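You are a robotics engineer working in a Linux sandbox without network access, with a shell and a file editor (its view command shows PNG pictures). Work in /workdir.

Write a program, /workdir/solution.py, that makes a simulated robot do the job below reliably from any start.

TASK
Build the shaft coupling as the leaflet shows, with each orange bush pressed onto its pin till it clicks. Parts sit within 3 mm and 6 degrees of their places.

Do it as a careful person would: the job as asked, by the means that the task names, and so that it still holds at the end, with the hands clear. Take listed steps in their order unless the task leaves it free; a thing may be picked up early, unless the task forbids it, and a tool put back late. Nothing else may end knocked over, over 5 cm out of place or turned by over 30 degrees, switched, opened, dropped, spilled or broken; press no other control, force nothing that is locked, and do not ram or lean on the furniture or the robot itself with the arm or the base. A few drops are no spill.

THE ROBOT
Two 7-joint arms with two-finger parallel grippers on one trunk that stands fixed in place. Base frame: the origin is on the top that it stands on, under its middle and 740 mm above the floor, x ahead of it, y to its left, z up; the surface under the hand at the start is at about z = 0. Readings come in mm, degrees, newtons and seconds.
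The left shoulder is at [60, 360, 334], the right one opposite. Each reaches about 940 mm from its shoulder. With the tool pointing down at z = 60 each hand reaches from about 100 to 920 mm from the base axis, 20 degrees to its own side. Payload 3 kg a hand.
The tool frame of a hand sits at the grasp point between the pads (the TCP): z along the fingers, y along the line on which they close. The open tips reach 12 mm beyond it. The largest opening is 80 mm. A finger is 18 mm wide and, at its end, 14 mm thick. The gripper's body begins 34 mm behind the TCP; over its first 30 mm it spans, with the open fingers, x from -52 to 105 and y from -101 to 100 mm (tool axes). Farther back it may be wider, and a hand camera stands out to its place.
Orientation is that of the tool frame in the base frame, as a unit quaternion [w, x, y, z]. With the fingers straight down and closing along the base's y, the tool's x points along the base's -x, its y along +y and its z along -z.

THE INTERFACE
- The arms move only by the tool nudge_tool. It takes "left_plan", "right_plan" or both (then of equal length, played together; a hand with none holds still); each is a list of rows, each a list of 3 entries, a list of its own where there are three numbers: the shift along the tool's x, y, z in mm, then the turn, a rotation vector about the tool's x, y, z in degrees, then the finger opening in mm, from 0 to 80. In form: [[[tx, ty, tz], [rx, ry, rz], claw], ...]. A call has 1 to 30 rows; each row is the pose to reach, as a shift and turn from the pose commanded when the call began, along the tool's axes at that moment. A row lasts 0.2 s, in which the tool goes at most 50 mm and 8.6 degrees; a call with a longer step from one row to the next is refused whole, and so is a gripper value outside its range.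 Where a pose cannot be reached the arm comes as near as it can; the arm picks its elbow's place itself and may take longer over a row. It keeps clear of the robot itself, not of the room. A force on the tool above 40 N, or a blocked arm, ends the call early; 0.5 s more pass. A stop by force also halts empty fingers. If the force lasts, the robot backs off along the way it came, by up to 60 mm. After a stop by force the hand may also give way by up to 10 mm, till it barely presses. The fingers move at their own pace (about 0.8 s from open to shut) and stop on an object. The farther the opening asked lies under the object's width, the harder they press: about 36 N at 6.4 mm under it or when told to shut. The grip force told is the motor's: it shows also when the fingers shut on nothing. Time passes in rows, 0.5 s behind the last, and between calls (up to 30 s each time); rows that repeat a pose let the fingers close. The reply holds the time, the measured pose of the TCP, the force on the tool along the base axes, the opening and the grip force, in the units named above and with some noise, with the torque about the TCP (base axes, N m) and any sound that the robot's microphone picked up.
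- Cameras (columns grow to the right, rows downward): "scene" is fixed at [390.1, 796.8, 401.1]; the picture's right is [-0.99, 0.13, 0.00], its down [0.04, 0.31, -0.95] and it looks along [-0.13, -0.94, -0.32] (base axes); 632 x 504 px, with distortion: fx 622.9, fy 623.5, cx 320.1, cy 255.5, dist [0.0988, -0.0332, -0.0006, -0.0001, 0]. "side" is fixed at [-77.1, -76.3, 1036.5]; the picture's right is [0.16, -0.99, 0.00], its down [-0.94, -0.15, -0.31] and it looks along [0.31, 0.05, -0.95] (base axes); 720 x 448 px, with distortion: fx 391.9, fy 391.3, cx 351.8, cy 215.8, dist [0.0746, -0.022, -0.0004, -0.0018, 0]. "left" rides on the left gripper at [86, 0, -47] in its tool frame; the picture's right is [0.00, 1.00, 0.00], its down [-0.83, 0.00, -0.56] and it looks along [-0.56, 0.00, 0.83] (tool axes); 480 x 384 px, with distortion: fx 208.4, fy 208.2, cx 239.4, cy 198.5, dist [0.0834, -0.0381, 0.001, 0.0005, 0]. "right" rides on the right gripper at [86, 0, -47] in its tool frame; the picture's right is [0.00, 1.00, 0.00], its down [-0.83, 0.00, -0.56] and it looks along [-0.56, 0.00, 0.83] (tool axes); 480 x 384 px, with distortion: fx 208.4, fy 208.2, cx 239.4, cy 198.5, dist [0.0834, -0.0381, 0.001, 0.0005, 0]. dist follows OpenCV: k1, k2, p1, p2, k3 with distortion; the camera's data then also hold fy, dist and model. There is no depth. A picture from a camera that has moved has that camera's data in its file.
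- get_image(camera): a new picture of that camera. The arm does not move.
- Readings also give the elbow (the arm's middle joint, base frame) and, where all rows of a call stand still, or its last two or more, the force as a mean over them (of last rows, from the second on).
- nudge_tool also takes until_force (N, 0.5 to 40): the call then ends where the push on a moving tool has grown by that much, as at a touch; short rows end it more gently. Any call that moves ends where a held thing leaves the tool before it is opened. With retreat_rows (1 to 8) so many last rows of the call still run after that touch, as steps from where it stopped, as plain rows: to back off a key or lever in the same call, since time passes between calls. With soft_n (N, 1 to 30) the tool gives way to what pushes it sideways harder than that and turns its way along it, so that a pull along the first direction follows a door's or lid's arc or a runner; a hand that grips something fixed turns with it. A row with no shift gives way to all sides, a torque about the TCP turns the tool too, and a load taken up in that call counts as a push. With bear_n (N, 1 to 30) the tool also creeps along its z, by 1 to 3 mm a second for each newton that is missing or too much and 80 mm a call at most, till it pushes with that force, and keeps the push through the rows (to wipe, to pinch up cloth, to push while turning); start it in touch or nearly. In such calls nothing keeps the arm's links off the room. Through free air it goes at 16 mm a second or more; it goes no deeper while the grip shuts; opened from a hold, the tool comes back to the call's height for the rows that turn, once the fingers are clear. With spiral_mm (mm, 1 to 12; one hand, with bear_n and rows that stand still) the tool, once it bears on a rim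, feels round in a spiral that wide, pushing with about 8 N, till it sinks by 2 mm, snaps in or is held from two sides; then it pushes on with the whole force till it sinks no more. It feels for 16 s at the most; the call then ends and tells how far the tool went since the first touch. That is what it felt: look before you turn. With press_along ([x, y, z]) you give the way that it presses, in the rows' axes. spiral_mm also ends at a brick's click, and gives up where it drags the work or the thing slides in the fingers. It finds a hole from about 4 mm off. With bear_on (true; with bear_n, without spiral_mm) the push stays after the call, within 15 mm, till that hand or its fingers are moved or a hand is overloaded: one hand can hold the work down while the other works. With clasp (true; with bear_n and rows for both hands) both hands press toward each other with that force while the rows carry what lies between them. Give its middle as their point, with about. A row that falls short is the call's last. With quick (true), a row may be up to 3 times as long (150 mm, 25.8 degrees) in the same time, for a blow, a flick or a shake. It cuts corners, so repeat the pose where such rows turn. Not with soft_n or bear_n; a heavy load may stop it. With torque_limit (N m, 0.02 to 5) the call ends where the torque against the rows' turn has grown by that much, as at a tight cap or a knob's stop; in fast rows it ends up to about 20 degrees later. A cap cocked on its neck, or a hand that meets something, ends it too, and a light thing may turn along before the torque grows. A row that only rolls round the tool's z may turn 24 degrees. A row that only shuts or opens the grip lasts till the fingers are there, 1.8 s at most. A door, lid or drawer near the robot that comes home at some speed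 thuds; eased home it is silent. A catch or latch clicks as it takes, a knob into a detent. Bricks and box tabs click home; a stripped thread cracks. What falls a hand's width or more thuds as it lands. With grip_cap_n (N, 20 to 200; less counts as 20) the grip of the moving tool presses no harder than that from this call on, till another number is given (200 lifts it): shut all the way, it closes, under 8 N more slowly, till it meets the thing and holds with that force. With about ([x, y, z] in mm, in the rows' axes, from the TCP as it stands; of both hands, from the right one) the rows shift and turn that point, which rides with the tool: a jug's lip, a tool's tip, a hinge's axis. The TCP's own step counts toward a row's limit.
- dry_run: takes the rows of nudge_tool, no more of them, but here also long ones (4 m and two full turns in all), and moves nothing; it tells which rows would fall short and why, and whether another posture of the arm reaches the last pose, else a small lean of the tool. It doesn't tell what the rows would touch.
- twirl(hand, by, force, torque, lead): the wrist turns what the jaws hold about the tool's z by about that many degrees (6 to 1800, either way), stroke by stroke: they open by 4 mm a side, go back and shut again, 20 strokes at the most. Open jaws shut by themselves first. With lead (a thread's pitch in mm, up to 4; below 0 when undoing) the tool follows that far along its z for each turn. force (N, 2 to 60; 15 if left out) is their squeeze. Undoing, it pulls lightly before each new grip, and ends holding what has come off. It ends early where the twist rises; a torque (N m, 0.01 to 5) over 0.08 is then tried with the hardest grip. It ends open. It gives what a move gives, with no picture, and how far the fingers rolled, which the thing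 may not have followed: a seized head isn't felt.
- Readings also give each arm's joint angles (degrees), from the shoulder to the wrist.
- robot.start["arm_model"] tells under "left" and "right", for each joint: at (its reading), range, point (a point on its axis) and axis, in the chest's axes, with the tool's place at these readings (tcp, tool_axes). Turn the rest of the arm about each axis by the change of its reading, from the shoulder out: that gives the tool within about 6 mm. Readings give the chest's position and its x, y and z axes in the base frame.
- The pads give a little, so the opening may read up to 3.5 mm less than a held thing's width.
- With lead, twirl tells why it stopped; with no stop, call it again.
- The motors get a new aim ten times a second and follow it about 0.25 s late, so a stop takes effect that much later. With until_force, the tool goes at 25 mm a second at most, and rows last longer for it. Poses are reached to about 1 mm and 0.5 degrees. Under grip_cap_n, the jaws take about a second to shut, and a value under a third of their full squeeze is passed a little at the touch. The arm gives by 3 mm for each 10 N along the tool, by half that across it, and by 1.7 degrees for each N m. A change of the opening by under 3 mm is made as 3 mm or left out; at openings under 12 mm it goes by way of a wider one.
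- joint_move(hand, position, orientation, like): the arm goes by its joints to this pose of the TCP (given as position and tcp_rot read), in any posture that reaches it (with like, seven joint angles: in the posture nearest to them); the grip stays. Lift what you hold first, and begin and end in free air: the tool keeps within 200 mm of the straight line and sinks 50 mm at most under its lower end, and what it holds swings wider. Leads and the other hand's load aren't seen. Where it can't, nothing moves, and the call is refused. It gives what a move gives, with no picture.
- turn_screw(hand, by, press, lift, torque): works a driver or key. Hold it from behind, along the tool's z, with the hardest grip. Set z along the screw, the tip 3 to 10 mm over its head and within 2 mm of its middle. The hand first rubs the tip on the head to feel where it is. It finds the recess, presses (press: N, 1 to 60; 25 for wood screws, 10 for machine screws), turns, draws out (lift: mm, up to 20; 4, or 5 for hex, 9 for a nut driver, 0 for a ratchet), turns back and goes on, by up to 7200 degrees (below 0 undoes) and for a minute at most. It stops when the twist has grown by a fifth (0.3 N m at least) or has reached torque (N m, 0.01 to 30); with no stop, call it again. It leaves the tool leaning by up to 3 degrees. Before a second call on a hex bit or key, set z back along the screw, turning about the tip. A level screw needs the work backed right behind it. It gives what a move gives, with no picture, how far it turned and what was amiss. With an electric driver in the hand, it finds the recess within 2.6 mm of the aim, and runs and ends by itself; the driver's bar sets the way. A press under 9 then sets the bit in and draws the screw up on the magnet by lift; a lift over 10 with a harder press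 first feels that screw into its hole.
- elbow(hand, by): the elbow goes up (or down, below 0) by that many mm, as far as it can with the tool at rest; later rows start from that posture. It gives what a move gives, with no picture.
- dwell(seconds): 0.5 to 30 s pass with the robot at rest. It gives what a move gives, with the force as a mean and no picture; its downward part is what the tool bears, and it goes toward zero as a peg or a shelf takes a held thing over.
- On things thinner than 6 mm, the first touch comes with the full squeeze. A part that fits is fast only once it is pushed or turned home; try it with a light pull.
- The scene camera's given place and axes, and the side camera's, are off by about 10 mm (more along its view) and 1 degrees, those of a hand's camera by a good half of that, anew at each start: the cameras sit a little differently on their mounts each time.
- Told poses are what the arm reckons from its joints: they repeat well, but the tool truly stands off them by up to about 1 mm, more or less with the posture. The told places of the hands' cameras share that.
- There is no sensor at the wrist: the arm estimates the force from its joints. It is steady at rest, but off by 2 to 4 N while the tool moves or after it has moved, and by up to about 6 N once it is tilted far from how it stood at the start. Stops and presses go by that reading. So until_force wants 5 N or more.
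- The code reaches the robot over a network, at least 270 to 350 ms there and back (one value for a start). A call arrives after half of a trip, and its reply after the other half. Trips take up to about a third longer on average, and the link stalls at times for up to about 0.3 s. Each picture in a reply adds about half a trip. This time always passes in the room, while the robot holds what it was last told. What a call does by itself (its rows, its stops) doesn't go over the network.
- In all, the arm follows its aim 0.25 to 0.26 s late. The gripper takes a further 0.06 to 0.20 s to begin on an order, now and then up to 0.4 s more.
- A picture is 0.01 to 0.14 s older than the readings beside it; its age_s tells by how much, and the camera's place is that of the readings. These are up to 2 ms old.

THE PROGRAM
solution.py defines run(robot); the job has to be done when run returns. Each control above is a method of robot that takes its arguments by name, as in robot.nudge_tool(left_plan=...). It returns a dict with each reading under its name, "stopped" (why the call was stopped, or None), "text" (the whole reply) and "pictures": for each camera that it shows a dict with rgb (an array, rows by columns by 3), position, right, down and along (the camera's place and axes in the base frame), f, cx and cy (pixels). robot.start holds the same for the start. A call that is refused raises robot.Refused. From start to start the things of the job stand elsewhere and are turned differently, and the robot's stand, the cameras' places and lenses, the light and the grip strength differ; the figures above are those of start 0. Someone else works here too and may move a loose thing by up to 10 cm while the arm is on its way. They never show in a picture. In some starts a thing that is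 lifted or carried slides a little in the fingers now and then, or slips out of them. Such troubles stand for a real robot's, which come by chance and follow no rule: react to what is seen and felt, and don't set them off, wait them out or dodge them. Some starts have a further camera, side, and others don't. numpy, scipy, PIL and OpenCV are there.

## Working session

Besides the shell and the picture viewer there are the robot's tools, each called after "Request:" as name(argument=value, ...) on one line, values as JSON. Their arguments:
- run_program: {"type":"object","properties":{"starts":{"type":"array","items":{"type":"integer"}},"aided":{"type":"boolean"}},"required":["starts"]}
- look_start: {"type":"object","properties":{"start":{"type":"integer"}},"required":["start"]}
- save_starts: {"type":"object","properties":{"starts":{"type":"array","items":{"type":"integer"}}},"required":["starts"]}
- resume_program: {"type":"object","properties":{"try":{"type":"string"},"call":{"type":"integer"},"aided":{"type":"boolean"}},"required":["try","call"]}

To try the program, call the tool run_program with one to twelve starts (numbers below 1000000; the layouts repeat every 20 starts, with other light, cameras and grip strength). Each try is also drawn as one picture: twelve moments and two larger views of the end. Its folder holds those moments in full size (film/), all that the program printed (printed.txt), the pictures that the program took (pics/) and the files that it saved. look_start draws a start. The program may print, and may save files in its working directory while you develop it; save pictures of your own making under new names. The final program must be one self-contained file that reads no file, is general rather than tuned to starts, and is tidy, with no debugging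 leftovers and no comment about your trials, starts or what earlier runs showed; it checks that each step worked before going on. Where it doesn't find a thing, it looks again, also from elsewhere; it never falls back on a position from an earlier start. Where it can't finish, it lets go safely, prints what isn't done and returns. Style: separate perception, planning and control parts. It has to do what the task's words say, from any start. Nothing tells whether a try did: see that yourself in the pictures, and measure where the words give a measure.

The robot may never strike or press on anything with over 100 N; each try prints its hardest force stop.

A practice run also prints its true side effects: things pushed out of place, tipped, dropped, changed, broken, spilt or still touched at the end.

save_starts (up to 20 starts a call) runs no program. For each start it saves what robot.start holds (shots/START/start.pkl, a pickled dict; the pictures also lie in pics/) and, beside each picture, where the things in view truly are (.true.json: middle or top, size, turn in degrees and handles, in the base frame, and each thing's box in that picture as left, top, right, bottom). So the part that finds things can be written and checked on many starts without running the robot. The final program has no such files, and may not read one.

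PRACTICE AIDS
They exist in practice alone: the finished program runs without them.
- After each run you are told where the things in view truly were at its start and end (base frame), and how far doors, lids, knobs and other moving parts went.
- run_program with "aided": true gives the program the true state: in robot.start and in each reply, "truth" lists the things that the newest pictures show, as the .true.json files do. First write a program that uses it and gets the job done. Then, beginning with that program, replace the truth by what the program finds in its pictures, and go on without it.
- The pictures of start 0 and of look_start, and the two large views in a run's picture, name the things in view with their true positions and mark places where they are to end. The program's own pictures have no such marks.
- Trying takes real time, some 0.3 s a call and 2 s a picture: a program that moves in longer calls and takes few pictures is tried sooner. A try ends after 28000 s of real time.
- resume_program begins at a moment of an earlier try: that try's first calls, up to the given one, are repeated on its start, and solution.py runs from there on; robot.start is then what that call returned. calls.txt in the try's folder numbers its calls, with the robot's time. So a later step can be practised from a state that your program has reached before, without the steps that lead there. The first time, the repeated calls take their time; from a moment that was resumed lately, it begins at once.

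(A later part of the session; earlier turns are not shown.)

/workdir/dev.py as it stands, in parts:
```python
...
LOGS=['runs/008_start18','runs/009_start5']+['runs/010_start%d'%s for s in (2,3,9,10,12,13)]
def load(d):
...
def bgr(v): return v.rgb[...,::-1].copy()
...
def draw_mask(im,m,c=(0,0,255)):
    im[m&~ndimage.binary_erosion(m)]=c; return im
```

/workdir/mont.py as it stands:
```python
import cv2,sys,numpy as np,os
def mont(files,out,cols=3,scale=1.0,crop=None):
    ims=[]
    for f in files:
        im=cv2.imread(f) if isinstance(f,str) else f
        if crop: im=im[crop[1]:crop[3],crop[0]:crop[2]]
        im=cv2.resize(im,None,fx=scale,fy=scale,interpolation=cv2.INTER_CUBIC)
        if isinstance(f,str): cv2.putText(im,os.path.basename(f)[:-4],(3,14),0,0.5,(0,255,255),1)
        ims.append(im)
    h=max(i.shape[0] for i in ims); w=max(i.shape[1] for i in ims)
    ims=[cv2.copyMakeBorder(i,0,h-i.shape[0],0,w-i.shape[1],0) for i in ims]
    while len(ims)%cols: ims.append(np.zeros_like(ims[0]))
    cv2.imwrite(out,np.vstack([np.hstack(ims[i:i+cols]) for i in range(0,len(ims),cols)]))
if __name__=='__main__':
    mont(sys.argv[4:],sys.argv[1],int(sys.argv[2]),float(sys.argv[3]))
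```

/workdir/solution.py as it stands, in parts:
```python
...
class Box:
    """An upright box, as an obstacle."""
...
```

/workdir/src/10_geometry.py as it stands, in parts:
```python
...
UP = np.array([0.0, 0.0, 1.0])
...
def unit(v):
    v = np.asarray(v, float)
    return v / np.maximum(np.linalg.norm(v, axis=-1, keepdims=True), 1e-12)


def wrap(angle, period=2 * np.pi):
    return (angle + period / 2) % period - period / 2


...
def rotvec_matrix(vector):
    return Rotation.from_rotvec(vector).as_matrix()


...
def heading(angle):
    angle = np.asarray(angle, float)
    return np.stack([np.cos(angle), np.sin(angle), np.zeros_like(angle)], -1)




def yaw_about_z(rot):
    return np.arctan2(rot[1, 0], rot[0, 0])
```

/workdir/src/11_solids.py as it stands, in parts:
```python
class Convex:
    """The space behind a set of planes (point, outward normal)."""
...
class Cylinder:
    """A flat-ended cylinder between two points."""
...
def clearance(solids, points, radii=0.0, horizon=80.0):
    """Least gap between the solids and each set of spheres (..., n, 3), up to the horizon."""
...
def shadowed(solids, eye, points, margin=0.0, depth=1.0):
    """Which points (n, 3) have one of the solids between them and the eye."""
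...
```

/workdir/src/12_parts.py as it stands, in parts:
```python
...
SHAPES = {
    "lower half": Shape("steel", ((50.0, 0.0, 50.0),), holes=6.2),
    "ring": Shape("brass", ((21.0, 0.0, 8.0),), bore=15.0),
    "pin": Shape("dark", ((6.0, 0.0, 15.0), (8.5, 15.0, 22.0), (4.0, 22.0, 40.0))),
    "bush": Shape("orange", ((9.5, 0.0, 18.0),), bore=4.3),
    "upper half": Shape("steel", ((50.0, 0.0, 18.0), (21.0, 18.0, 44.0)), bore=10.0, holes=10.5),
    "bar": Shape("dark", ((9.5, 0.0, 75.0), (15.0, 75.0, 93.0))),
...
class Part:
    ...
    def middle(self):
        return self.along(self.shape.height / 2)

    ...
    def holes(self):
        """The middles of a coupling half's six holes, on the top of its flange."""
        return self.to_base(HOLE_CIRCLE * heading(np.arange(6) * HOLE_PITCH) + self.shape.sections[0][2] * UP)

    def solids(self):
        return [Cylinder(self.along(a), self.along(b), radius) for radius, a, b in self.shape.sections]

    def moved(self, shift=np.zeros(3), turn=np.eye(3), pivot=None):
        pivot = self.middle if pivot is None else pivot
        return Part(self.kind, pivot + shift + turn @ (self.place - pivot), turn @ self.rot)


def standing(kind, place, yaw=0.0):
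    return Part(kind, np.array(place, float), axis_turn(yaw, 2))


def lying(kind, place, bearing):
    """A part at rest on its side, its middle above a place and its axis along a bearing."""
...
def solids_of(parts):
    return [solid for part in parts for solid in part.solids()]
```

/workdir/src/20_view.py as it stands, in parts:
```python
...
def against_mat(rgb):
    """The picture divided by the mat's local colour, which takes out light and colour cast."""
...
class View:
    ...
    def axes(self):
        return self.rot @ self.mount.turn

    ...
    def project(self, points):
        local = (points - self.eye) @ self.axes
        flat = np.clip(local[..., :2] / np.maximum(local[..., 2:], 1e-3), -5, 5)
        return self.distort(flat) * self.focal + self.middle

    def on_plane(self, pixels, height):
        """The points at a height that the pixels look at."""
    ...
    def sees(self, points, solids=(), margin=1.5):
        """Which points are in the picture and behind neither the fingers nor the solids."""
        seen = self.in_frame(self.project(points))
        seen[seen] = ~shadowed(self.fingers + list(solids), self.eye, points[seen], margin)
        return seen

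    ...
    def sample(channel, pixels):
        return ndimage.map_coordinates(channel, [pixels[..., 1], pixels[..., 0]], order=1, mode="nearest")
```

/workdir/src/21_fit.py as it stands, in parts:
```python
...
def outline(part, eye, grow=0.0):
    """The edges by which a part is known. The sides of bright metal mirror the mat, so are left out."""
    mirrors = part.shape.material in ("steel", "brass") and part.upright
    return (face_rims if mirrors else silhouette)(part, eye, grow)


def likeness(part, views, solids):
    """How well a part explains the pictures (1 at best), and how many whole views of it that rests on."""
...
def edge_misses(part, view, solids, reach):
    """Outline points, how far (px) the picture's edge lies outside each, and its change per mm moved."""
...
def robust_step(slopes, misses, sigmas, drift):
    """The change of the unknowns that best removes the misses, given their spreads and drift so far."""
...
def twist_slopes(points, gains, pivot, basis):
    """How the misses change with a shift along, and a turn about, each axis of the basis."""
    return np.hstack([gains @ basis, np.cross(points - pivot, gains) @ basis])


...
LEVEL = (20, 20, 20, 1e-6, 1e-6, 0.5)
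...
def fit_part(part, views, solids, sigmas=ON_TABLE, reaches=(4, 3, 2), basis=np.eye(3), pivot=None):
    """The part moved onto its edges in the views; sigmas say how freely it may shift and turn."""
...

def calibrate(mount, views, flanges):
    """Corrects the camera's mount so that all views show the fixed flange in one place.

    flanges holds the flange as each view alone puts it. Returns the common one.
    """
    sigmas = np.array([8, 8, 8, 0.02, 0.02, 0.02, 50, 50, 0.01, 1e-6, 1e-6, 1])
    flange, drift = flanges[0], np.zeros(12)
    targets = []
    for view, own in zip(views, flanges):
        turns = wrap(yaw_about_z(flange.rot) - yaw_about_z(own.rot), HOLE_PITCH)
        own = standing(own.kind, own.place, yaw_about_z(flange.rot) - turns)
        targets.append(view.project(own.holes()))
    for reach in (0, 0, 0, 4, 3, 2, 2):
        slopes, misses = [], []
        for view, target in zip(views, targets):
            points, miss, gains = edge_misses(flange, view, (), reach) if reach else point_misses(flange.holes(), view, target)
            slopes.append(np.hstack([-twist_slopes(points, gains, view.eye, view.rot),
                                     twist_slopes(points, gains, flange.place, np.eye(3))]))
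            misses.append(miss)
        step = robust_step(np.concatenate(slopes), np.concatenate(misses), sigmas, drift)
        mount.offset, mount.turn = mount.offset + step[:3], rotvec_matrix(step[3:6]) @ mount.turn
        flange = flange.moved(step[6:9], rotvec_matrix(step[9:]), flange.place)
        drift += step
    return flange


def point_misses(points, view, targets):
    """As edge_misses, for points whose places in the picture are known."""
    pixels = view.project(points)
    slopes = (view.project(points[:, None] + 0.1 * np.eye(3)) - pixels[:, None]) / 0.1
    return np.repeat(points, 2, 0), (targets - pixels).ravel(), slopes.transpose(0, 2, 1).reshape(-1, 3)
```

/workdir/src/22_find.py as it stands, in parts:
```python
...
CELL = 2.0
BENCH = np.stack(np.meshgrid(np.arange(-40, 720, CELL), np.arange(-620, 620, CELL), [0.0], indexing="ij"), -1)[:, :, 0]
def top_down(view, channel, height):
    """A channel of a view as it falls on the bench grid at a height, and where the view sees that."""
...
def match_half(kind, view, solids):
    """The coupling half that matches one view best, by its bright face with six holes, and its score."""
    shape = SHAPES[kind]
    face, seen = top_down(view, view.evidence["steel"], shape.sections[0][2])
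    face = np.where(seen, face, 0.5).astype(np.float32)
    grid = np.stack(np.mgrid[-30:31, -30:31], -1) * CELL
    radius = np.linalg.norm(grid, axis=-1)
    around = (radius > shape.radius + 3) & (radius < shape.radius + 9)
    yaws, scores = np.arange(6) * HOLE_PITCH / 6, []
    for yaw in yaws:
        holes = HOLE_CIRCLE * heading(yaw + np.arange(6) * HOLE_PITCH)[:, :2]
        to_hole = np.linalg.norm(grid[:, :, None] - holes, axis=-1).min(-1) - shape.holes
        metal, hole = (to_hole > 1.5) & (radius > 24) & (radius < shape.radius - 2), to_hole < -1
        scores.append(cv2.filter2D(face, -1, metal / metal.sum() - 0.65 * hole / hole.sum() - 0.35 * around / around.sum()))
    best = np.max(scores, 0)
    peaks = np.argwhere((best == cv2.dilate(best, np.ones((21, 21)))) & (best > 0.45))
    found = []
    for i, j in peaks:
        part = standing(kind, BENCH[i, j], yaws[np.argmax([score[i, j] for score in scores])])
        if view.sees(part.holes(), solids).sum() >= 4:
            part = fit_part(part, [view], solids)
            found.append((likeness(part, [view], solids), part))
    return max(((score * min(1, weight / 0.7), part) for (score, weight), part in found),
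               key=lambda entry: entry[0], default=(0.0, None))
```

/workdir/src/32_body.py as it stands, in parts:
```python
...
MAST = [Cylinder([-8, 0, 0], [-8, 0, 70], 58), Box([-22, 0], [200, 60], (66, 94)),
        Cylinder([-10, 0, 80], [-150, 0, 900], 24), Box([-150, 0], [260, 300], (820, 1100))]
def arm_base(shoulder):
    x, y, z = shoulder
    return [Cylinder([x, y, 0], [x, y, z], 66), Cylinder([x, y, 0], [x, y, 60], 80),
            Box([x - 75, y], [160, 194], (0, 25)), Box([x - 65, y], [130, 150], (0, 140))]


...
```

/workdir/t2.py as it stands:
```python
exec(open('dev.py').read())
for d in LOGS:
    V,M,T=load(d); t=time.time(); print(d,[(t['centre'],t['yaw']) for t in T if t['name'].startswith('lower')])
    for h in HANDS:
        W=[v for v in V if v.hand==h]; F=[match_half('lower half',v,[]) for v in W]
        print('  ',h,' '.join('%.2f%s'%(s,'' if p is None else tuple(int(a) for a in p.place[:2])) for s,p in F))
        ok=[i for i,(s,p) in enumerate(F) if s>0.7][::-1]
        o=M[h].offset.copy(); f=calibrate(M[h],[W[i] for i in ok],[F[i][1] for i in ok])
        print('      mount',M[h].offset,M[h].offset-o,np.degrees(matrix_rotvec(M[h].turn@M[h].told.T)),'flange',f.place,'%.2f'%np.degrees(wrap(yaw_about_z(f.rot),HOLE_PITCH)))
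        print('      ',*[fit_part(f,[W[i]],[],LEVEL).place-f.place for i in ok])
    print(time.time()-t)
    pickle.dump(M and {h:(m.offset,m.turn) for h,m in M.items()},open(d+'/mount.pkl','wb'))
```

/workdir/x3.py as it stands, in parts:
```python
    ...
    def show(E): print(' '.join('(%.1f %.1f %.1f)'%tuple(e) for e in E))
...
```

```bash
cd /workdir; python - <<'E'
import re
s=open('src/21_fit.py').read()
a=s.index('def calibrate'); b=s.index('def point_misses')
s=s[:a]+'''def calibrate(mount, sightings):
    """Corrects a camera's mount so that all views show the lower half in one place; returns that.

    Each sighting is a view, the lower half as that view alone puts it, and how
    far (mm) the arm's own reckoning of its place may be off against the first view.
    """
    flange = sightings[0][1]
    yaw = yaw_about_z(flange.rot)
    flange = standing(flange.kind, [*flange.place[:2], 0], yaw)
    marks = [view.project(standing(own.kind, own.place, yaw + wrap(yaw_about_z(own.rot) - yaw, HOLE_PITCH)).holes())
             for view, own, _ in sightings]
    sigmas = np.r_[[8] * 3, [0.02] * 3, 50, 50, 0.01, 1e-6, 1e-6, 1, np.repeat([s for _, _, s in sightings], 3)]
    drift = np.zeros(len(sigmas))
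    for reach in (0, 0, 0, 4, 3, 2, 2):
        slopes, misses = [], []
        for index, (view, _, _) in enumerate(sightings):
            own = slice(12 + 3 * index, 15 + 3 * index)
            seen = flange.moved(drift[own])
            points, miss, gains = edge_misses(seen, view, (), reach) if reach else point_misses(seen.holes(), view, marks[index])
            rows = np.zeros((len(miss), len(sigmas)))
            rows[:, :6] = -twist_slopes(points, gains, view.eye, view.rot)
            rows[:, 6:12] = twist_slopes(points, gains, flange.place, np.eye(3))
            rows[:, own] = gains
            slopes.append(rows)
            misses.append(miss)
        step = robust_step(np.concatenate(slopes), np.concatenate(misses), sigmas, drift)
        mount.offset, mount.turn = mount.offset + step[:3], rotvec_matrix(step[3:6]) @ mount.turn
        flange = flange.moved(step[6:9], rotvec_matrix(step[9:12]), flange.place)
        drift += step
    return flange


'''+s[b:]
open('src/21_fit.py','w').write(s)
s=open('src/22_find.py').read()
s=s.replace("part = fit_part(part, [view], solids)\n","part = fit_part(part, [view], solids, LEVEL, (6, 4, 3, 2))\n")
open('src/22_find.py','w').write(s)
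s=open('t2.py').read()
s=s.replace("calibrate(M[h],[W[i] for i in ok],[F[i][1] for i in ok])","calibrate(M[h],[(W[i],F[i][1],0.05 if i>=len(W)-3 else 0.5) for i in ok])").replace("print(time.time()-t)","pass")
open('t2.py','w').write(s)
E
python t2.py | cut -c1-170 | sed 's/([0-9]*, -*[0-9]*)//g' | grep -v '^       \['
```

```text
runs/008_start18 [([330.0, 10.0, 31.0], -90.0)]
   left 0.00 0.00 0.00 0.99 1.00 1.00 1.00 1.00
      mount [ 89.53   5.23 -44.16] [3.23 5.13 3.31] [0.   0.75 0.01] flange [329.77   9.37   0.  ] -29.80
   right 0.00 0.59 0.00 1.00 1.00 1.00 1.00 1.00
      mount [ 82.24   2.42 -43.17] [-3.38  2.84  4.47] [-0.06 -0.05  0.37] flange [329.92  10.14  -0.  ] 29.64
runs/009_start5 [([330.0, 10.0, 31.0], -90.0)]
   left 0.00 0.00 0.00 0.00 0.99 1.00 1.00 0.99 1.00
      mount [ 88.64  -5.45 -46.85] [ 2.39 -6.17  1.02] [ 0.3   0.26 -1.17] flange [329.77   9.13   0.  ] 29.96
   right 0.59 0.00 0.58 0.60 1.00 1.00 1.00 1.00 1.00
      mount [ 78.85  -4.2  -45.48] [-7.31 -4.36  1.63] [-0.02  0.5  -0.52] flange [330.09   9.91  -0.  ] 29.89
runs/010_start2 [([330.0, -90.0, 31.0], -90.0)]
   left 0.00 0.00 0.00 0.00 0.99 0.99 1.00 0.99 1.00
      mount [ 94.73  -4.23 -51.67] [ 8.32 -4.31 -4.  ] [-0.14  0.88 -0.74] flange [330.38 -89.85  -0.  ] -29.86
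   right 0.53 0.59 0.54 1.00 1.00 1.00 1.00 1.00 0.99
      mount [ 87.74  -4.11 -48.19] [ 1.83 -3.23 -1.04] [-0.19  0.37 -0.37] flange [329.94 -89.93   0.  ] -29.96
runs/010_start3 [([230.0, 10.0, 31.0], -90.0)]
   left 0.00 0.00 0.00 1.00 0.96 1.00 1.00 0.99 0.98
      mount [ 84.09  -4.43 -49.85] [-1.97 -4.27 -1.64] [0.01 0.28 0.54] flange [229.47   9.64  -0.  ] 29.96
   right 0.62 0.00 0.00 1.00 1.00 1.00 0.99 0.99 1.00
      mount [ 88.42   7.78 -57.19] [ 4.11  7.12 -9.71] [ 0.4   0.56 -0.54] flange [229.89  10.22  -0.  ] -29.91
runs/010_start9 [([330.0, -40.0, 31.0], -90.0)]
   left 0.00 0.00 0.00 0.55 1.00 1.00 1.00 1.00 1.00
      mount [ 78.28  -3.52 -42.05] [-7.68 -3.11  6.11] [-0.27  0.16 -0.23] flange [330.19 -39.97   0.  ] -29.84
   right 0.00 0.00 0.00 0.56 1.00 1.00 1.00 1.00 1.00
      mount [ 88.07   8.23 -53.55] [ 2.39  7.35 -6.27] [-0.04  0.64 -0.14] flange [330.29 -39.64  -0.  ] 29.89
runs/010_start10 [([330.0, -190.0, 31.0], -90.0)]
   left 0.00 0.00 0.00 0.00 0.00 1.00 1.00 1.00 1.00
      mount [ 85.98   0.79 -52.26] [-0.33  0.41 -4.77] [ 0.08  0.4  -0.08] flange [ 329.75 -189.54   -0.  ] -29.95
   right 1.00 1.00 1.00 1.00 1.00 1.00 1.00 1.00 1.00
      mount [ 86.     0.62 -53.27] [ 0.1   1.98 -6.46] [-0.14  0.03  0.49] flange [ 330.43 -189.36   -0.  ] 29.90
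runs/010_start12 [([330.0, -90.0, 31.0], -90.0)]
   left 0.00 0.00 0.00 0.00 0.99 1.00 1.00 0.99 1.00
      mount [ 89.91  -1.22 -48.4 ] [ 4.09 -1.1  -0.28] [ 0.42  0.15 -0.35] flange [329.98 -90.01  -0.  ] -29.80
   right 0.57 0.00 0.43 1.00 1.00 1.00 1.00 1.00 1.00
      mount [ 83.07  -2.49 -37.3 ] [-2.1  -2.76 10.5 ] [0.63 0.15 0.13] flange [330.58 -89.54   0.  ] -29.97
runs/010_start13 [([330.0, 10.0, 31.0], -90.0)]
   left 0.00 0.00 0.00 0.00 1.00 1.00 1.00 1.00 1.00
      mount [ 77.53   0.65 -35.97] [-8.51  0.91 12.26] [-0.07  0.48  0.22] flange [330.04   9.95   0.  ] 29.99
   right 0.61 0.00 0.59 0.00 1.00 1.00 1.00 1.00 1.00
      mount [ 78.97   0.1  -43.21] [-6.91 -0.93  4.29] [-0.04 -0.11  0.33] flange [330.11   9.84  -0.  ] 29.83
```

```bash
cd /workdir; cat >> dev.py <<'E'
def loadcal(d):
    V,M,T=load(d)
    for h,(o,t) in pickle.load(open(d+'/mount.pkl','rb')).items(): M[h].offset,M[h].turn=o,t
    return V,M,T
E
cat > t3.py <<'E'
exec(open('dev.py').read())
V,M,T=loadcal('runs/010_start12'); ims=[]
for z in (4,10,16,20,24,28,32,40):
    S=[];W=[]
    for v in V:
        a,s=top_down(v,v.evidence['steel'],z); S.append(np.where(s,a,np.nan))
    S=np.array(S); m=np.nan_to_num(np.nanmean(S,0)); ims.append((m[120:280,220:470]*255).astype(np.uint8))
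mont([cv2.cvtColor(i,cv2.COLOR_GRAY2BGR) for i in ims],'v/a.png',4,1.6)
ims=[]
for d in LOGS:
    V,M,T=loadcal(d); free=0;seen=0;blue=0
    for v in V:
        a,s=top_down(v,v.evidence['mat'],2); free=np.maximum(free,a*s); seen=seen+s; blue=blue+top_down(v,v.evidence['blue'],8)[0]*s
    ims.append((np.dstack([blue/np.maximum(seen,1),free*.7,(seen==0)*.6])*255).astype(np.uint8)[::-1,::-1])
mont(ims,'v/b.png',4,0.645)
mont([cv2.imread('v/a.png'),cv2.imread('v/b.png')],'v/show.png',1,1)
E
python t3.py 2>/dev/null
```

```text
(no output)
```

View /workdir/v/show.png

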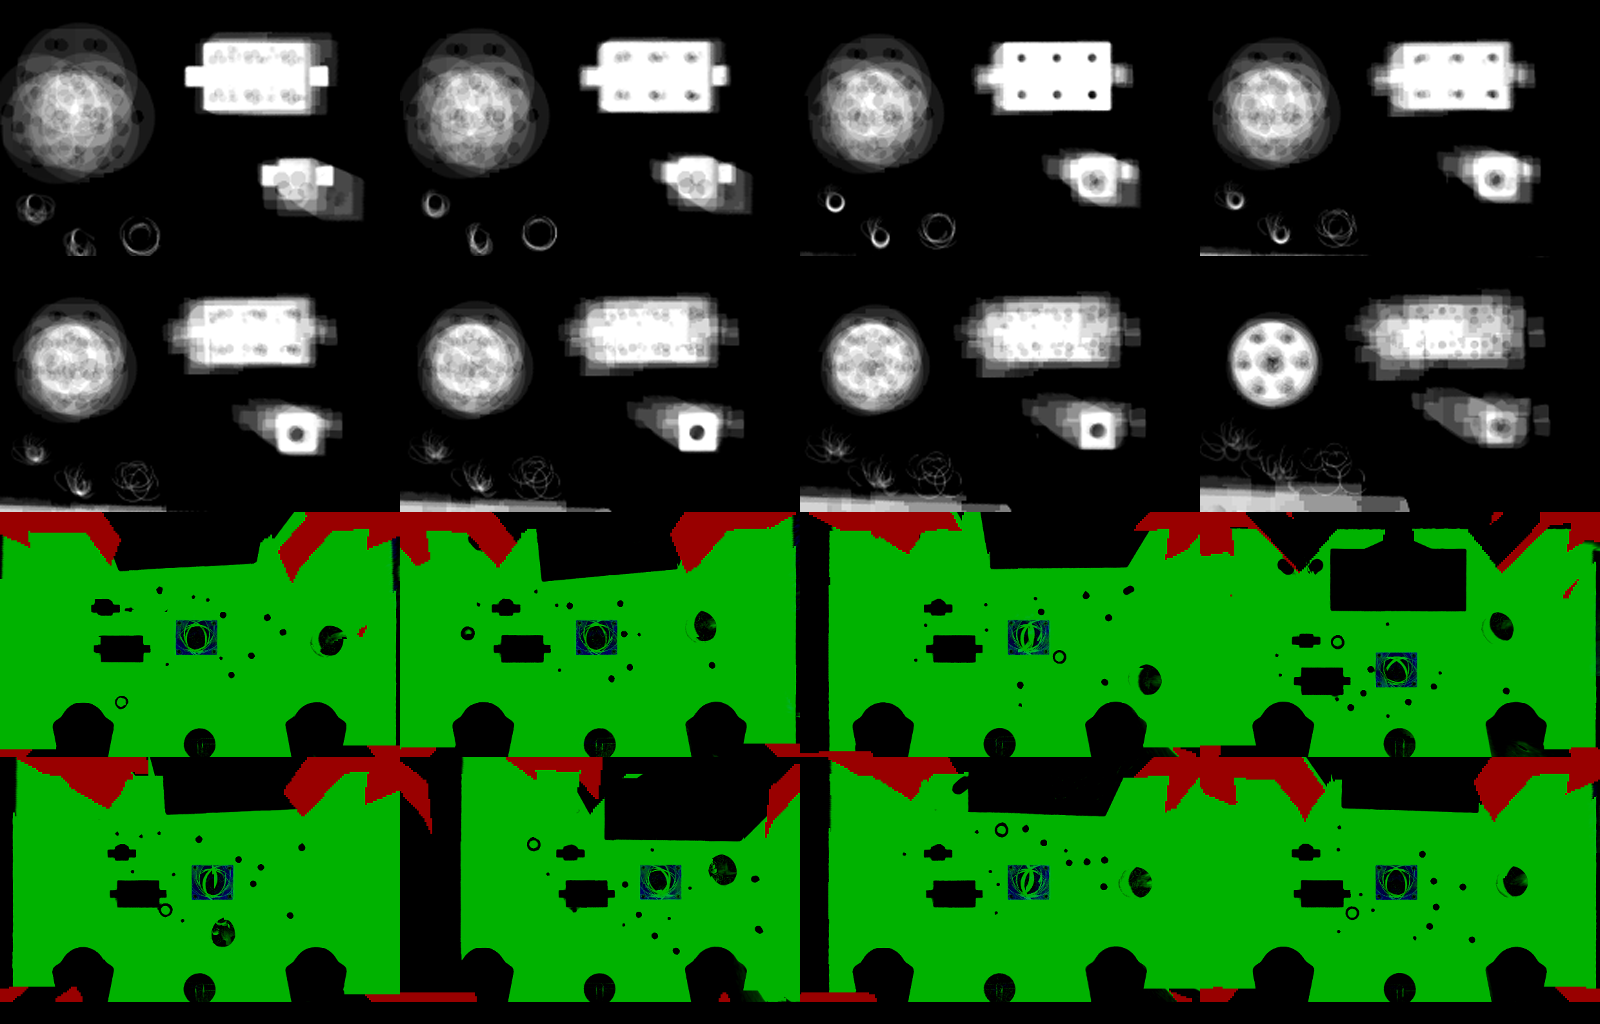

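```bash
cd /workdir; cat >> src/22_find.py <<'E'


def mean_map(views, material, height):
    """A material's evidence on the bench grid, averaged over the views; NaN where none sees."""
    total = count = 0.0
    for view in views:
        value, seen = top_down(view, view.evidence[material], height)
        total, count = total + value * seen, count + seen
    return np.where(count > 0, total / np.maximum(count, 1), np.nan)


def patches(mask, width):
    """The grid points of each connected patch of a mask that is at least so wide (mm)."""
    kernel = np.ones((int(width / CELL) | 1,) * 2)
    count, labels = cv2.connectedComponents(cv2.morphologyEx(mask.astype(np.uint8), cv2.MORPH_OPEN, kernel))
    return [BENCH[labels == label] for label in range(1, count)]


def box_around(points, height):
    centre, size, angle = cv2.minAreaRect(points[:, :2].astype(np.float32))
    return Box(centre, np.array(size) + CELL, (0, height), np.radians(angle))


def covered(solids, height, margin):
    """The cells of the bench grid that lie within the solids, at a height."""
    return clearance(solids, (BENCH + height * UP)[:, :, None]) < margin


def find_leaflet(views, solids):
    """The leaflet's easel as a wedge, from the long straight edge where it hides the mat."""
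    width, depth, height = LEAFLET_SIZE
    mat = mean_map(views, "mat", 1)
    hidden = cv2.morphologyEx(((mat < 0.3) & ~covered(solids, 5, 10)).astype(np.uint8), cv2.MORPH_OPEN, np.ones((21, 21))) > 0
    before = np.roll(cv2.blur(np.nan_to_num(mat), (1, 9)), 6, 0) > 0.6
    front = BENCH[hidden & ~np.roll(hidden, 1, 0) & before]
    best = front[:0]
    for bearing in np.radians(np.arange(-40, 40.1, 0.5)):
        ahead = front @ heading(bearing)
        counts, bins = np.histogram(ahead, np.arange(0, 1000, 2.0))
        line = front[np.abs(ahead - bins[np.convolve(counts, [1, 1, 1], "same").argmax()] - 1) < 3]
        best = line if len(line) > len(best) else best
    if len(best) * CELL < 0.4 * width:
        return None
    back = unit([1, -np.polyfit(best[:, 1], best[:, 0], 1)[0], 0])
    side = np.cross(UP, back)
    across = best @ side
    across = across[np.abs(across - np.median(across)) < 0.7 * width]
    half = width / 2 + abs(width - np.ptp(across)) / 2
    foot = back * ((best @ back).mean() - 3) + side * (across.min() + across.max()) / 2
    return Convex([(foot, depth * UP - height * back), (foot + depth * back, back), (height * UP, UP), (foot, -UP),
                   (foot + half * side, side), (foot - half * side, -side)],
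                  foot + depth / 2 * back + height / 2 * UP, np.linalg.norm([half, depth / 2, height / 2]))


def top_height(points, views):
    """The height at which the views agree best on the pattern of a pale thing's top."""
    heights, spreads = np.arange(8, 61, 2.0), []
    for height in heights:
        at = points + height * UP
        values = np.array([np.where(v.sees(at), v.sample(v.evidence["steel"], v.project(at)), np.nan) for v in views])
        values = values[:, np.isfinite(values).sum(0) > 1]
        spreads.append(np.nanvar(values, 0).mean() if values.size else 0.0)
    return heights[::-1][np.argmin(spreads[::-1])]


def find_furniture(views, flange, solids):
    """Boxes around what is fixed to the bench: the pale blocks, their tabs and the fixture's plate."""
    mat = mean_map(views, "mat", 4)
    near = np.linalg.norm(BENCH - flange.place, axis=-1)
    pale = (mean_map(views, "steel", 4) > 0.7) & (mat < 0.08) & ~covered(solids + flange.solids(), 4, 25)
    pale = ndimage.binary_fill_holes(pale)
    inside = cv2.dilate((mat > 0.5).astype(np.uint8), np.ones((5, 5))) > 0
    inside = ndimage.binary_fill_holes(inside)
    bodies = [p for p in patches(pale & inside, 34) if len(p) * CELL ** 2 < 200 ** 2]
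    boxes = [box_around(points, top_height(points[::3], views) + 2) for points in bodies]
    boxes += [box_around(points, TAB_HEIGHT) for points in patches(pale & inside & ~covered(boxes, 4, 1), 9)
              if clearance(boxes, points) < 6]
    for points in patches((mat < 0.45) & (near < 110) & ~covered(boxes + solids, 4, 2), 40):
        if np.linalg.norm(points - flange.place, axis=1).min() < 40:
            plate = box_around(points, PLATE_HEIGHT)
            corners = [plate.centre * [1, 1, 0] + plate.rot @ ((plate.half - BOLT_INSET) * [i, j, 0]) for i in (-1, 1) for j in (-1, 1)]
            boxes += [plate] + [Cylinder(c, c + BOLT_HEIGHT * UP, 8) for c in corners]
    return boxes


def blobs(view, material, solids):
    """The pixels of each patch of a material that no known solid accounts for."""
    mask = cv2.morphologyEx((view.evidence[material] > 0.5).astype(np.uint8), cv2.MORPH_OPEN, np.ones((2, 2)))
    pixels = np.argwhere(mask)[:, ::-1]
    known = pixels[shadowed(view.fingers + solids, view.eye, view.on_plane(pixels, 0), 2.5)]
    mask[known[:, 1], known[:, 0]] = 0
    count, labels, stats, _ = cv2.connectedComponentsWithStats(mask)
    found = []
    for label in np.flatnonzero(stats[1:, cv2.CC_STAT_AREA] > 20) + 1:
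        pixels = np.argwhere(labels == label)[:, ::-1].astype(float)
        centre = view.on_plane(pixels.mean(0), 0)
        area = len(pixels) * (((centre - view.eye) @ view.axes[:, 2]) / view.focal[0]) ** 2
        if 70 < area < 4000 and np.all(centre[:2] > BENCH[0, 0, :2]) and np.all(centre[:2] < BENCH[-1, -1, :2]):
            found.append(pixels)
    return found


def guesses(kind, view, pixels, floor):
    """Poses at rest on a floor in which a part would give a blob: standing first, then lying."""
    shape = SHAPES[kind]
    _, low, high = shape.sections[-1] if kind == "bar" else (0, 0, shape.height)
    centre = view.on_plane(pixels.mean(0), floor + (low + high) / 2)
    yield standing(kind, [*centre[:2], floor])
    if kind == "ring":
        return
    points = view.on_plane(pixels, floor + shape.radius)[:, :2]
    longest = np.linalg.eigh(np.cov(points.T))[1][:, 1]
    for turn in {"pin": (0, 180), "bush": (0, 45, 90, 135), "bar": range(0, 360, 30)}[kind]:
        bearing = np.arctan2(longest[1], longest[0]) + np.radians(turn)
        back = (low + high - shape.height) / 2 * heading(bearing)
        yield lying(kind, np.array([*points.mean(0), floor]) - back, bearing)


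def best_guess(kind, view, pixels, views, solids):
    """The pose that explains a blob best in all views, with its score."""
    best = (0.0, None)
    for part in guesses(kind, view, pixels, 0.0):
        if likeness(part, [view], solids)[0] > 0.15:
            part = fit_part(fit_part(part, [view], solids, reaches=(5, 3)), views, solids, RESTING)
            score, weight = likeness(part, views, solids)
            score *= min(1.0, weight / 0.8)
            if score > best[0] and clearance(solids, part.middle[None]) > 2:
                best = (score, part)
            if best[0] > 0.85:
                break
    return best


def find_parts(kind, views, solids, least=0.55):
    """The parts of a kind that the views show outside the known solids, the surest first."""
    if kind == "upper half":
        matches = [match_half(kind, view, solids)[1] for view in views]
        fitted = [fit_part(part, views, solids, RESTING) for part in matches if part is not None]
        scored = [(likeness(part, views, solids)[0], part) for part in fitted]
    else:
        scored, sure = [], []
        for view in views:
            for pixels in blobs(view, SHAPES[kind].material, solids + solids_of(sure)):
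                score, part = best_guess(kind, view, pixels, views, solids + solids_of(sure))
                scored.append((score, part))
                if score > 0.8:
                    sure.append(part)
    found = []
    for score, part in sorted((entry for entry in scored if entry[0] > least), key=lambda entry: -entry[0]):
        if all(np.linalg.norm(part.middle - other.middle) > 1.5 * part.shape.radius for other in found):
            part.score = score
            found.append(part)
    return found
E
sed -i 's/^LEVEL = .*/RESTING = (20, 20, 0.4, 1e-6, 1e-6, 0.5)\n&/' src/21_fit.py
sed -i 's/^HOLE_CIRCLE, HOLE_PITCH = .*/&\nLEAFLET_SIZE = (420.0, 195.0, 268.0)\nTAB_HEIGHT, PLATE_HEIGHT, BOLT_HEIGHT, BOLT_INSET = 7.0, 9.0, 16.0, 11.0/' src/12_parts.py
cat > t4.py <<'E'
exec(open('dev.py').read())
NAME={'ring':'brass','bush':'orange','upper half':'upper','bar':'line','pin':'drive'}
ims=[]
for d in LOGS:
    V,M,T=loadcal(d); t=time.time(); out=''
    fixed=MAST+arm_base([60,360,334])+arm_base([60,-360,334])
    f=match_half('lower half',V[-1],[])[1]; f=standing(f.kind,[*f.place[:2],0],yaw_about_z(f.rot))
    lf=find_leaflet(V,fixed+f.solids()); solids=fixed+[lf]
    tl=[t for t in T if t['name']=='leaflet']
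    print(d,'leaflet',lf.centre,lf.reach,tl and tl[0]['centre'])
    up=find_parts('upper half',V,solids+f.solids())[:1]
    B=find_furniture(V,f,solids+solids_of(up)); print('   ',*[(b.centre[:2]-f.place[:2]).round().astype(int).tolist()+(2*b.half).round().astype(int).tolist() for b in B if isinstance(b,Box)])
    solids+=B+f.solids()+solids_of(up); P=list(up); t1=time.time()-t
    for kind in ('ring','bush','bar','pin'):
        new=find_parts(kind,V,solids,0.3); P+=new; solids+=solids_of([p for p in new if p.score>.55 and kind!='ring'])
    for kind in NAME:
        tr=[np.array(t['centre']) for t in T if t['name'].startswith(NAME[kind])]; out+=' | %s %d/%d'%(kind[:4],sum(p.kind==kind for p in P),len(tr))
        for p in P:
            if p.kind==kind:
                e=min((p.middle-c for c in tr),key=np.linalg.norm,default=np.ones(3)*99)
                out+=' %.2f'%p.score+('' if p.upright else 'L')+('' if np.linalg.norm(e)<1.5 else str(e.round(1)) if np.linalg.norm(e)<10 else 'FALSE'+str(p.middle.round()))
    print('   ',out,'t %.1f %.1f'%(t1,time.time()-t))
    v=V[4]; im=draw_mask(bgr(v),mask(v,v.fingers)); draw_mask(im,mask(v,solids),(0,255,255)); ims.append(im)
mont(ims,'v/show.png',4,0.9)
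E
python t4.py 2>&1 | tail -40
```

```text
runs/008_start18 leaflet [644.12  43.95 134.  ] 268.5222553224679 []
    [-35, 231, 134, 84, 16] [93, 288, 56, 48, 10] [-36, 307, 18, 26, 7] [-35, 154, 20, 24, 7] [89, 249, 22, 24, 7] [89, 321, 10, 20, 7] [0, 1, 130, 110, 9]
     | ring 1/1 0.46 | bush 1/6 0.30L[0.4 4.3 0.4] | uppe 1/1 0.81[-1.1 -1.5 -0. ] | bar 1/1 0.68 | pin 7/6 0.94 0.94 0.91 0.88 0.87 0.85L[-1.7  2.3  0.3] 0.43LFALSE[ 527. -588.    9.] t 4.9 27.4
runs/009_start5 leaflet [618.15 -21.7  134.  ] 268.11460367576797 []
    [-35, 231, 134, 84, 16] [91, 280, 44, 48, 30] [-35, 153, 22, 24, 7] [-35, 308, 20, 24, 7] [89, 248, 20, 24, 7] [89, 313, 22, 24, 7] [1, 1, 130, 112, 9]
     | ring 1/1 0.58[-0.4 -1.7  0.1] | bush 1/6 0.30L | uppe 1/1 0.89 | bar 1/1 0.73 | pin 6/6 0.96 0.93 0.89 0.88 0.78 0.62 t 4.8 31.3
runs/010_start2 leaflet [ 641.16 -183.02  134.  ] 269.091423805357 [641.0, -182.0, 133.0]
    [-36, 230, 134, 86, 18] [92, 280, 42, 42, 30] [-36, 307, 20, 26, 7] [-35, 152, 18, 24, 7] [89, 248, 22, 24, 7] [89, 313, 24, 24, 7] [0, 0, 130, 110, 9]
     | ring 1/1 0.72[-0.1  1.7  0.5] | bush 1/6 0.41 | uppe 1/1 0.80 | bar 2/1 0.59 0.41LFALSE[609. 529.  13.] | pin 8/6 0.93 0.92 0.90 0.86 0.86 0.84 0.47LFALSE[591. 527.   9.] 0.33LFALSE[574. 520.   9.] t 4.8 24.7
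runs/010_start3 leaflet [507.38   4.52 134.  ] 268.29507785473635 [507.0, 4.0, 133.0]
    [-35, 230, 134, 86, 18] [90, 279, 44, 44, 30] [-34, 152, 22, 24, 7] [-34, 307, 20, 24, 7] [90, 246, 22, 24, 7] [91, 312, 22, 26, 7] [1, 0, 130, 110, 9]
     | ring 1/1 0.47[1.3 1.6 0.1] | bush 4/6 0.44 0.43 0.39L 0.37 | uppe 1/1 0.87 | bar 1/1 0.57[ 0.7 -1.3 -0.5] | pin 7/6 0.99 0.97 0.96 0.91 0.91 0.90 0.34LFALSE[665. 223.   9.] t 5.0 32.3
runs/010_start9 leaflet [643.65 -76.97 134.  ] 287.41263558114946 [644.0, -103.0, 133.0]
    [-35, 231, 132, 84, 16] [89, 281, 44, 36, 30] [-36, 307, 20, 26, 7] [-35, 154, 22, 24, 7] [89, 248, 22, 24, 7] [89, 314, 22, 24, 7] [113, 278, 22, 12, 7] [0, 0, 130, 110, 9]
     | ring 1/1 0.71 | bush 1/6 0.30L[-1.9  1.3  0.4] | uppe 1/1 0.88 | bar 1/1 0.91 | pin 7/6 0.98 0.94 0.90 0.84 0.81 0.79 0.46LFALSE[651. 568.   9.] t 4.9 29.7
runs/010_start10 leaflet [ 556.55 -230.04  134.  ] 269.8620798798281 [556.0, -228.0, 133.0]
    [-36, 229, 130, 84, 18] [90, 279, 42, 44, 30] [-36, 152, 24, 24, 7] [-36, 306, 24, 24, 7] [88, 247, 22, 24, 7] [88, 312, 24, 24, 7] [4, 0, 132, 120, 9]
     | ring 1/1 0.43[-2.  -1.2 -1.2] | bush 4/6 0.43 0.40 0.33L 0.33L[-3.9 -0.4  0.4] | uppe 1/1 0.91 | bar 2/1 0.59[ 2.1  1.8 -0.4] 0.30LFALSE[688. 425.  13.] | pin 7/6 0.98 0.95 0.93 0.91 0.91 0.89 0.38LFALSE[656. 428.   9.] t 4.8 26.8
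runs/010_start12 leaflet [ 638.   -119.04  134.  ] 269.1751219739087 []
    [-36, 230, 134, 84, 18] [90, 280, 42, 44, 30] [-36, 153, 20, 24, 7] [-36, 308, 22, 24, 7] [88, 248, 22, 24, 7] [88, 313, 24, 24, 7] [-1, 0, 130, 110, 9]
     | ring 1/1 0.53[-1.3  1.6 -0. ] | bush 1/6 0.31L | uppe 1/1 0.87[ 0.6 -0.3 -1.4] | bar 4/1 0.62 0.42FALSE[520. 517.  46.] 0.38FALSE[126. 507.  46.] 0.33FALSE[466. 511.  46.] | pin 9/6 0.97 0.95 0.94 0.92 0.90 0.85 0.44LFALSE[682. 522.   9.] 0.44LFALSE[639. 527.   9.] 0.37FALSE[101. 536.  20.] t 5.4 29.4
runs/010_start13 leaflet [649.18 -35.14 134.  ] 269.2020571815893 []
    [-35, 230, 134, 84, 16] [91, 281, 44, 44, 30] [-35, 152, 22, 24, 7] [-35, 306, 18, 24, 7] [89, 248, 22, 24, 7] [89, 314, 22, 24, 7] [1, 0, 130, 112, 9]
     | ring 1/1 0.72 | bush 2/6 0.32L 0.31L | uppe 1/1 0.88[-0.6 -1.6 -0.6] | bar 1/1 0.95 | pin 6/6 0.98 0.96 0.96 0.95 0.92 0.91 t 5.2 30.1
```

View /workdir/v/show.png

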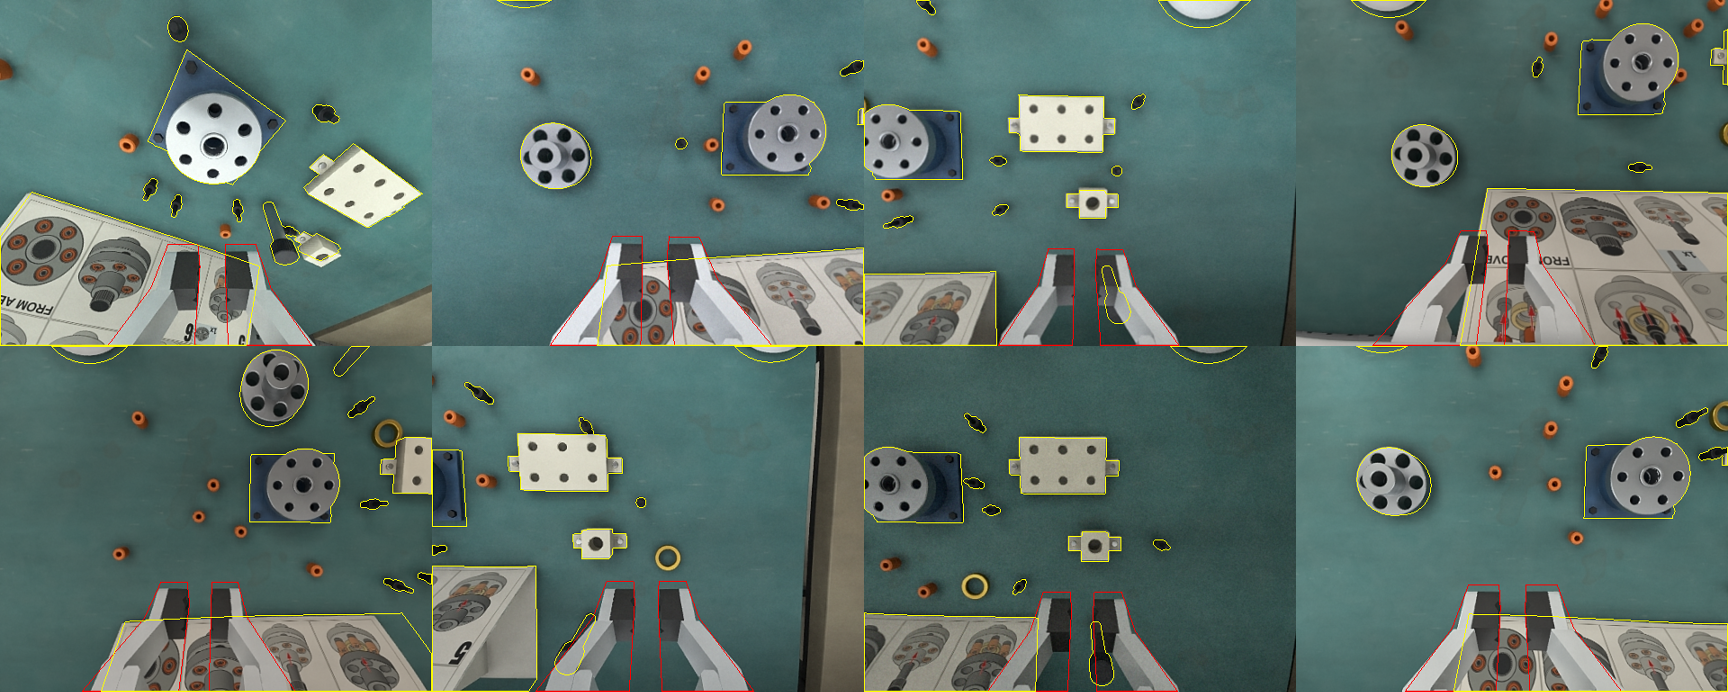

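```bash
cd /workdir; cat > t5.py <<'E'
exec(open('dev.py').read())
for d in LOGS[:8:2]+[LOGS[1]]:
  V,M,T=loadcal(d)
  for v in V:
    r,g,b=cv2.split(cv2.GaussianBlur(against_mat(v.rgb),(0,0),.7)); v.m=(np.log((r+.08)/(g+.08)),np.log((b+.08)/(g+.08)),g)
  for kind,n in (('bush','orange'),('ring','brass'),('bar','line')):
    out=''
    for grow in (-3,-1.8,0,3):
        A=[]
        for t in T:
            if t['name'].startswith(n):
                p=standing(kind,[*t['centre'][:2],0])
                for v in V:
                    if v.tag=='survey':
                        P=outline(p,v.eye,grow)[0]; P=P[v.sees(P)]; A.append(np.stack([v.sample(m,v.project(P)) for m in v.m],1))
        A=np.concatenate(A); out+=' |%4.1f red %.2f %.2f %.2f blue %.2f %.2f %.2f'%(grow,*np.percentile(A[:,0],[10,50,90]),*np.percentile(A[:,1],[10,50,90]))+(' g %.2f %.2f'%tuple(np.percentile(A[:,2],[50,90])) if kind=='bar' else '')
    print(d[-2:],kind,out)
E
python t5.py
```

```text
18 bush  |-3.0 red 0.70 0.81 0.89 blue -0.60 -0.48 -0.37 |-1.8 red 0.53 0.72 0.82 blue -0.51 -0.39 -0.21 | 0.0 red 0.15 0.43 0.66 blue -0.33 -0.16 -0.03 | 3.0 red -0.00 0.04 0.18 blue -0.05 -0.01 0.00
18 ring  |-3.0 red 0.44 0.49 0.51 blue -0.64 -0.60 -0.54 |-1.8 red 0.41 0.48 0.52 blue -0.65 -0.59 -0.45 | 0.0 red 0.24 0.41 0.50 blue -0.64 -0.48 -0.23 | 3.0 red 0.03 0.13 0.35 blue -0.38 -0.10 -0.01
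18 bar  |-3.0 red 0.13 0.22 0.28 blue 0.01 0.04 0.06 g 0.50 0.72 |-1.8 red 0.04 0.15 0.24 blue 0.01 0.03 0.05 g 0.52 0.74 | 0.0 red 0.02 0.05 0.11 blue -0.01 0.01 0.02 g 0.80 1.02 | 3.0 red -0.02 0.00 0.04 blue -0.01 -0.00 0.01 g 1.03 1.10
t2 bush  |-3.0 red 0.78 0.82 0.87 blue -0.56 -0.48 -0.41 |-1.8 red 0.64 0.73 0.79 blue -0.44 -0.36 -0.29 | 0.0 red 0.24 0.45 0.61 blue -0.26 -0.16 -0.06 | 3.0 red 0.00 0.06 0.15 blue -0.03 -0.01 0.00
t2 ring  |-3.0 red 0.40 0.46 0.49 blue -0.66 -0.59 -0.53 |-1.8 red 0.39 0.46 0.49 blue -0.65 -0.58 -0.49 | 0.0 red 0.30 0.41 0.46 blue -0.66 -0.48 -0.32 | 3.0 red 0.06 0.15 0.30 blue -0.53 -0.12 -0.04
t2 bar  |-3.0 red 0.11 0.18 0.31 blue 0.01 0.05 0.07 g 0.42 0.94 |-1.8 red 0.03 0.11 0.28 blue 0.00 0.03 0.06 g 0.51 0.95 | 0.0 red 0.01 0.04 0.15 blue -0.01 0.01 0.03 g 0.90 1.01 | 3.0 red -0.03 -0.00 0.06 blue -0.01 0.00 0.01 g 0.97 1.07
t9 bush  |-3.0 red 0.77 0.84 0.91 blue -0.61 -0.49 -0.42 |-1.8 red 0.60 0.76 0.83 blue -0.48 -0.40 -0.27 | 0.0 red 0.21 0.45 0.65 blue -0.30 -0.17 -0.06 | 3.0 red -0.00 0.04 0.16 blue -0.04 -0.01 0.00
t9 ring  |-3.0 red 0.47 0.50 0.55 blue -0.68 -0.61 -0.55 |-1.8 red 0.44 0.49 0.54 blue -0.67 -0.60 -0.49 | 0.0 red 0.32 0.43 0.49 blue -0.70 -0.49 -0.30 | 3.0 red 0.04 0.13 0.34 blue -0.49 -0.11 -0.03
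t9 bar  |-3.0 red 0.10 0.25 0.29 blue 0.03 0.04 0.05 g 0.52 0.59 |-1.8 red 0.04 0.17 0.25 blue 0.01 0.03 0.05 g 0.53 0.62 | 0.0 red 0.02 0.06 0.11 blue 0.00 0.01 0.02 g 0.84 1.02 | 3.0 red -0.02 -0.00 0.08 blue -0.00 0.00 0.02 g 1.01 1.08
12 bush  |-3.0 red 0.79 0.84 0.90 blue -0.60 -0.51 -0.44 |-1.8 red 0.64 0.76 0.81 blue -0.46 -0.39 -0.31 | 0.0 red 0.24 0.44 0.62 blue -0.26 -0.15 -0.07 | 3.0 red -0.01 0.04 0.14 blue -0.03 -0.01 0.01
12 ring  |-3.0 red 0.42 0.47 0.49 blue -0.63 -0.58 -0.52 |-1.8 red 0.40 0.47 0.49 blue -0.64 -0.57 -0.48 | 0.0 red 0.29 0.43 0.47 blue -0.71 -0.53 -0.34 | 3.0 red 0.04 0.15 0.32 blue -0.77 -0.15 -0.03
12 bar  |-3.0 red 0.07 0.19 0.30 blue -0.00 0.04 0.07 g 0.45 0.76 |-1.8 red 0.00 0.14 0.32 blue -0.02 0.02 0.06 g 0.48 0.99 | 0.0 red -0.01 0.05 0.34 blue -0.05 0.00 0.02 g 0.82 1.51 | 3.0 red -0.03 0.01 0.34 blue -0.05 -0.00 0.02 g 1.00 1.53
t5 bush  |-3.0 red 0.76 0.82 0.89 blue -0.57 -0.48 -0.40 |-1.8 red 0.58 0.75 0.81 blue -0.47 -0.39 -0.25 | 0.0 red 0.21 0.47 0.64 blue -0.29 -0.17 -0.05 | 3.0 red -0.00 0.06 0.17 blue -0.04 -0.01 0.01
t5 ring  |-3.0 red 0.42 0.47 0.51 blue -0.64 -0.57 -0.47 |-1.8 red 0.42 0.46 0.51 blue -0.64 -0.57 -0.44 | 0.0 red 0.29 0.41 0.48 blue -0.68 -0.45 -0.24 | 3.0 red 0.05 0.15 0.32 blue -0.44 -0.10 -0.01
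t5 bar  |-3.0 red 0.16 0.25 0.31 blue 0.05 0.06 0.09 g 0.55 0.73 |-1.8 red 0.09 0.20 0.28 blue 0.03 0.05 0.08 g 0.54 0.74 | 0.0 red 0.03 0.07 0.12 blue -0.01 0.01 0.03 g 0.83 0.92 | 3.0 red -0.05 -0.00 0.08 blue -0.02 -0.01 0.02 g 0.96 1.02
```

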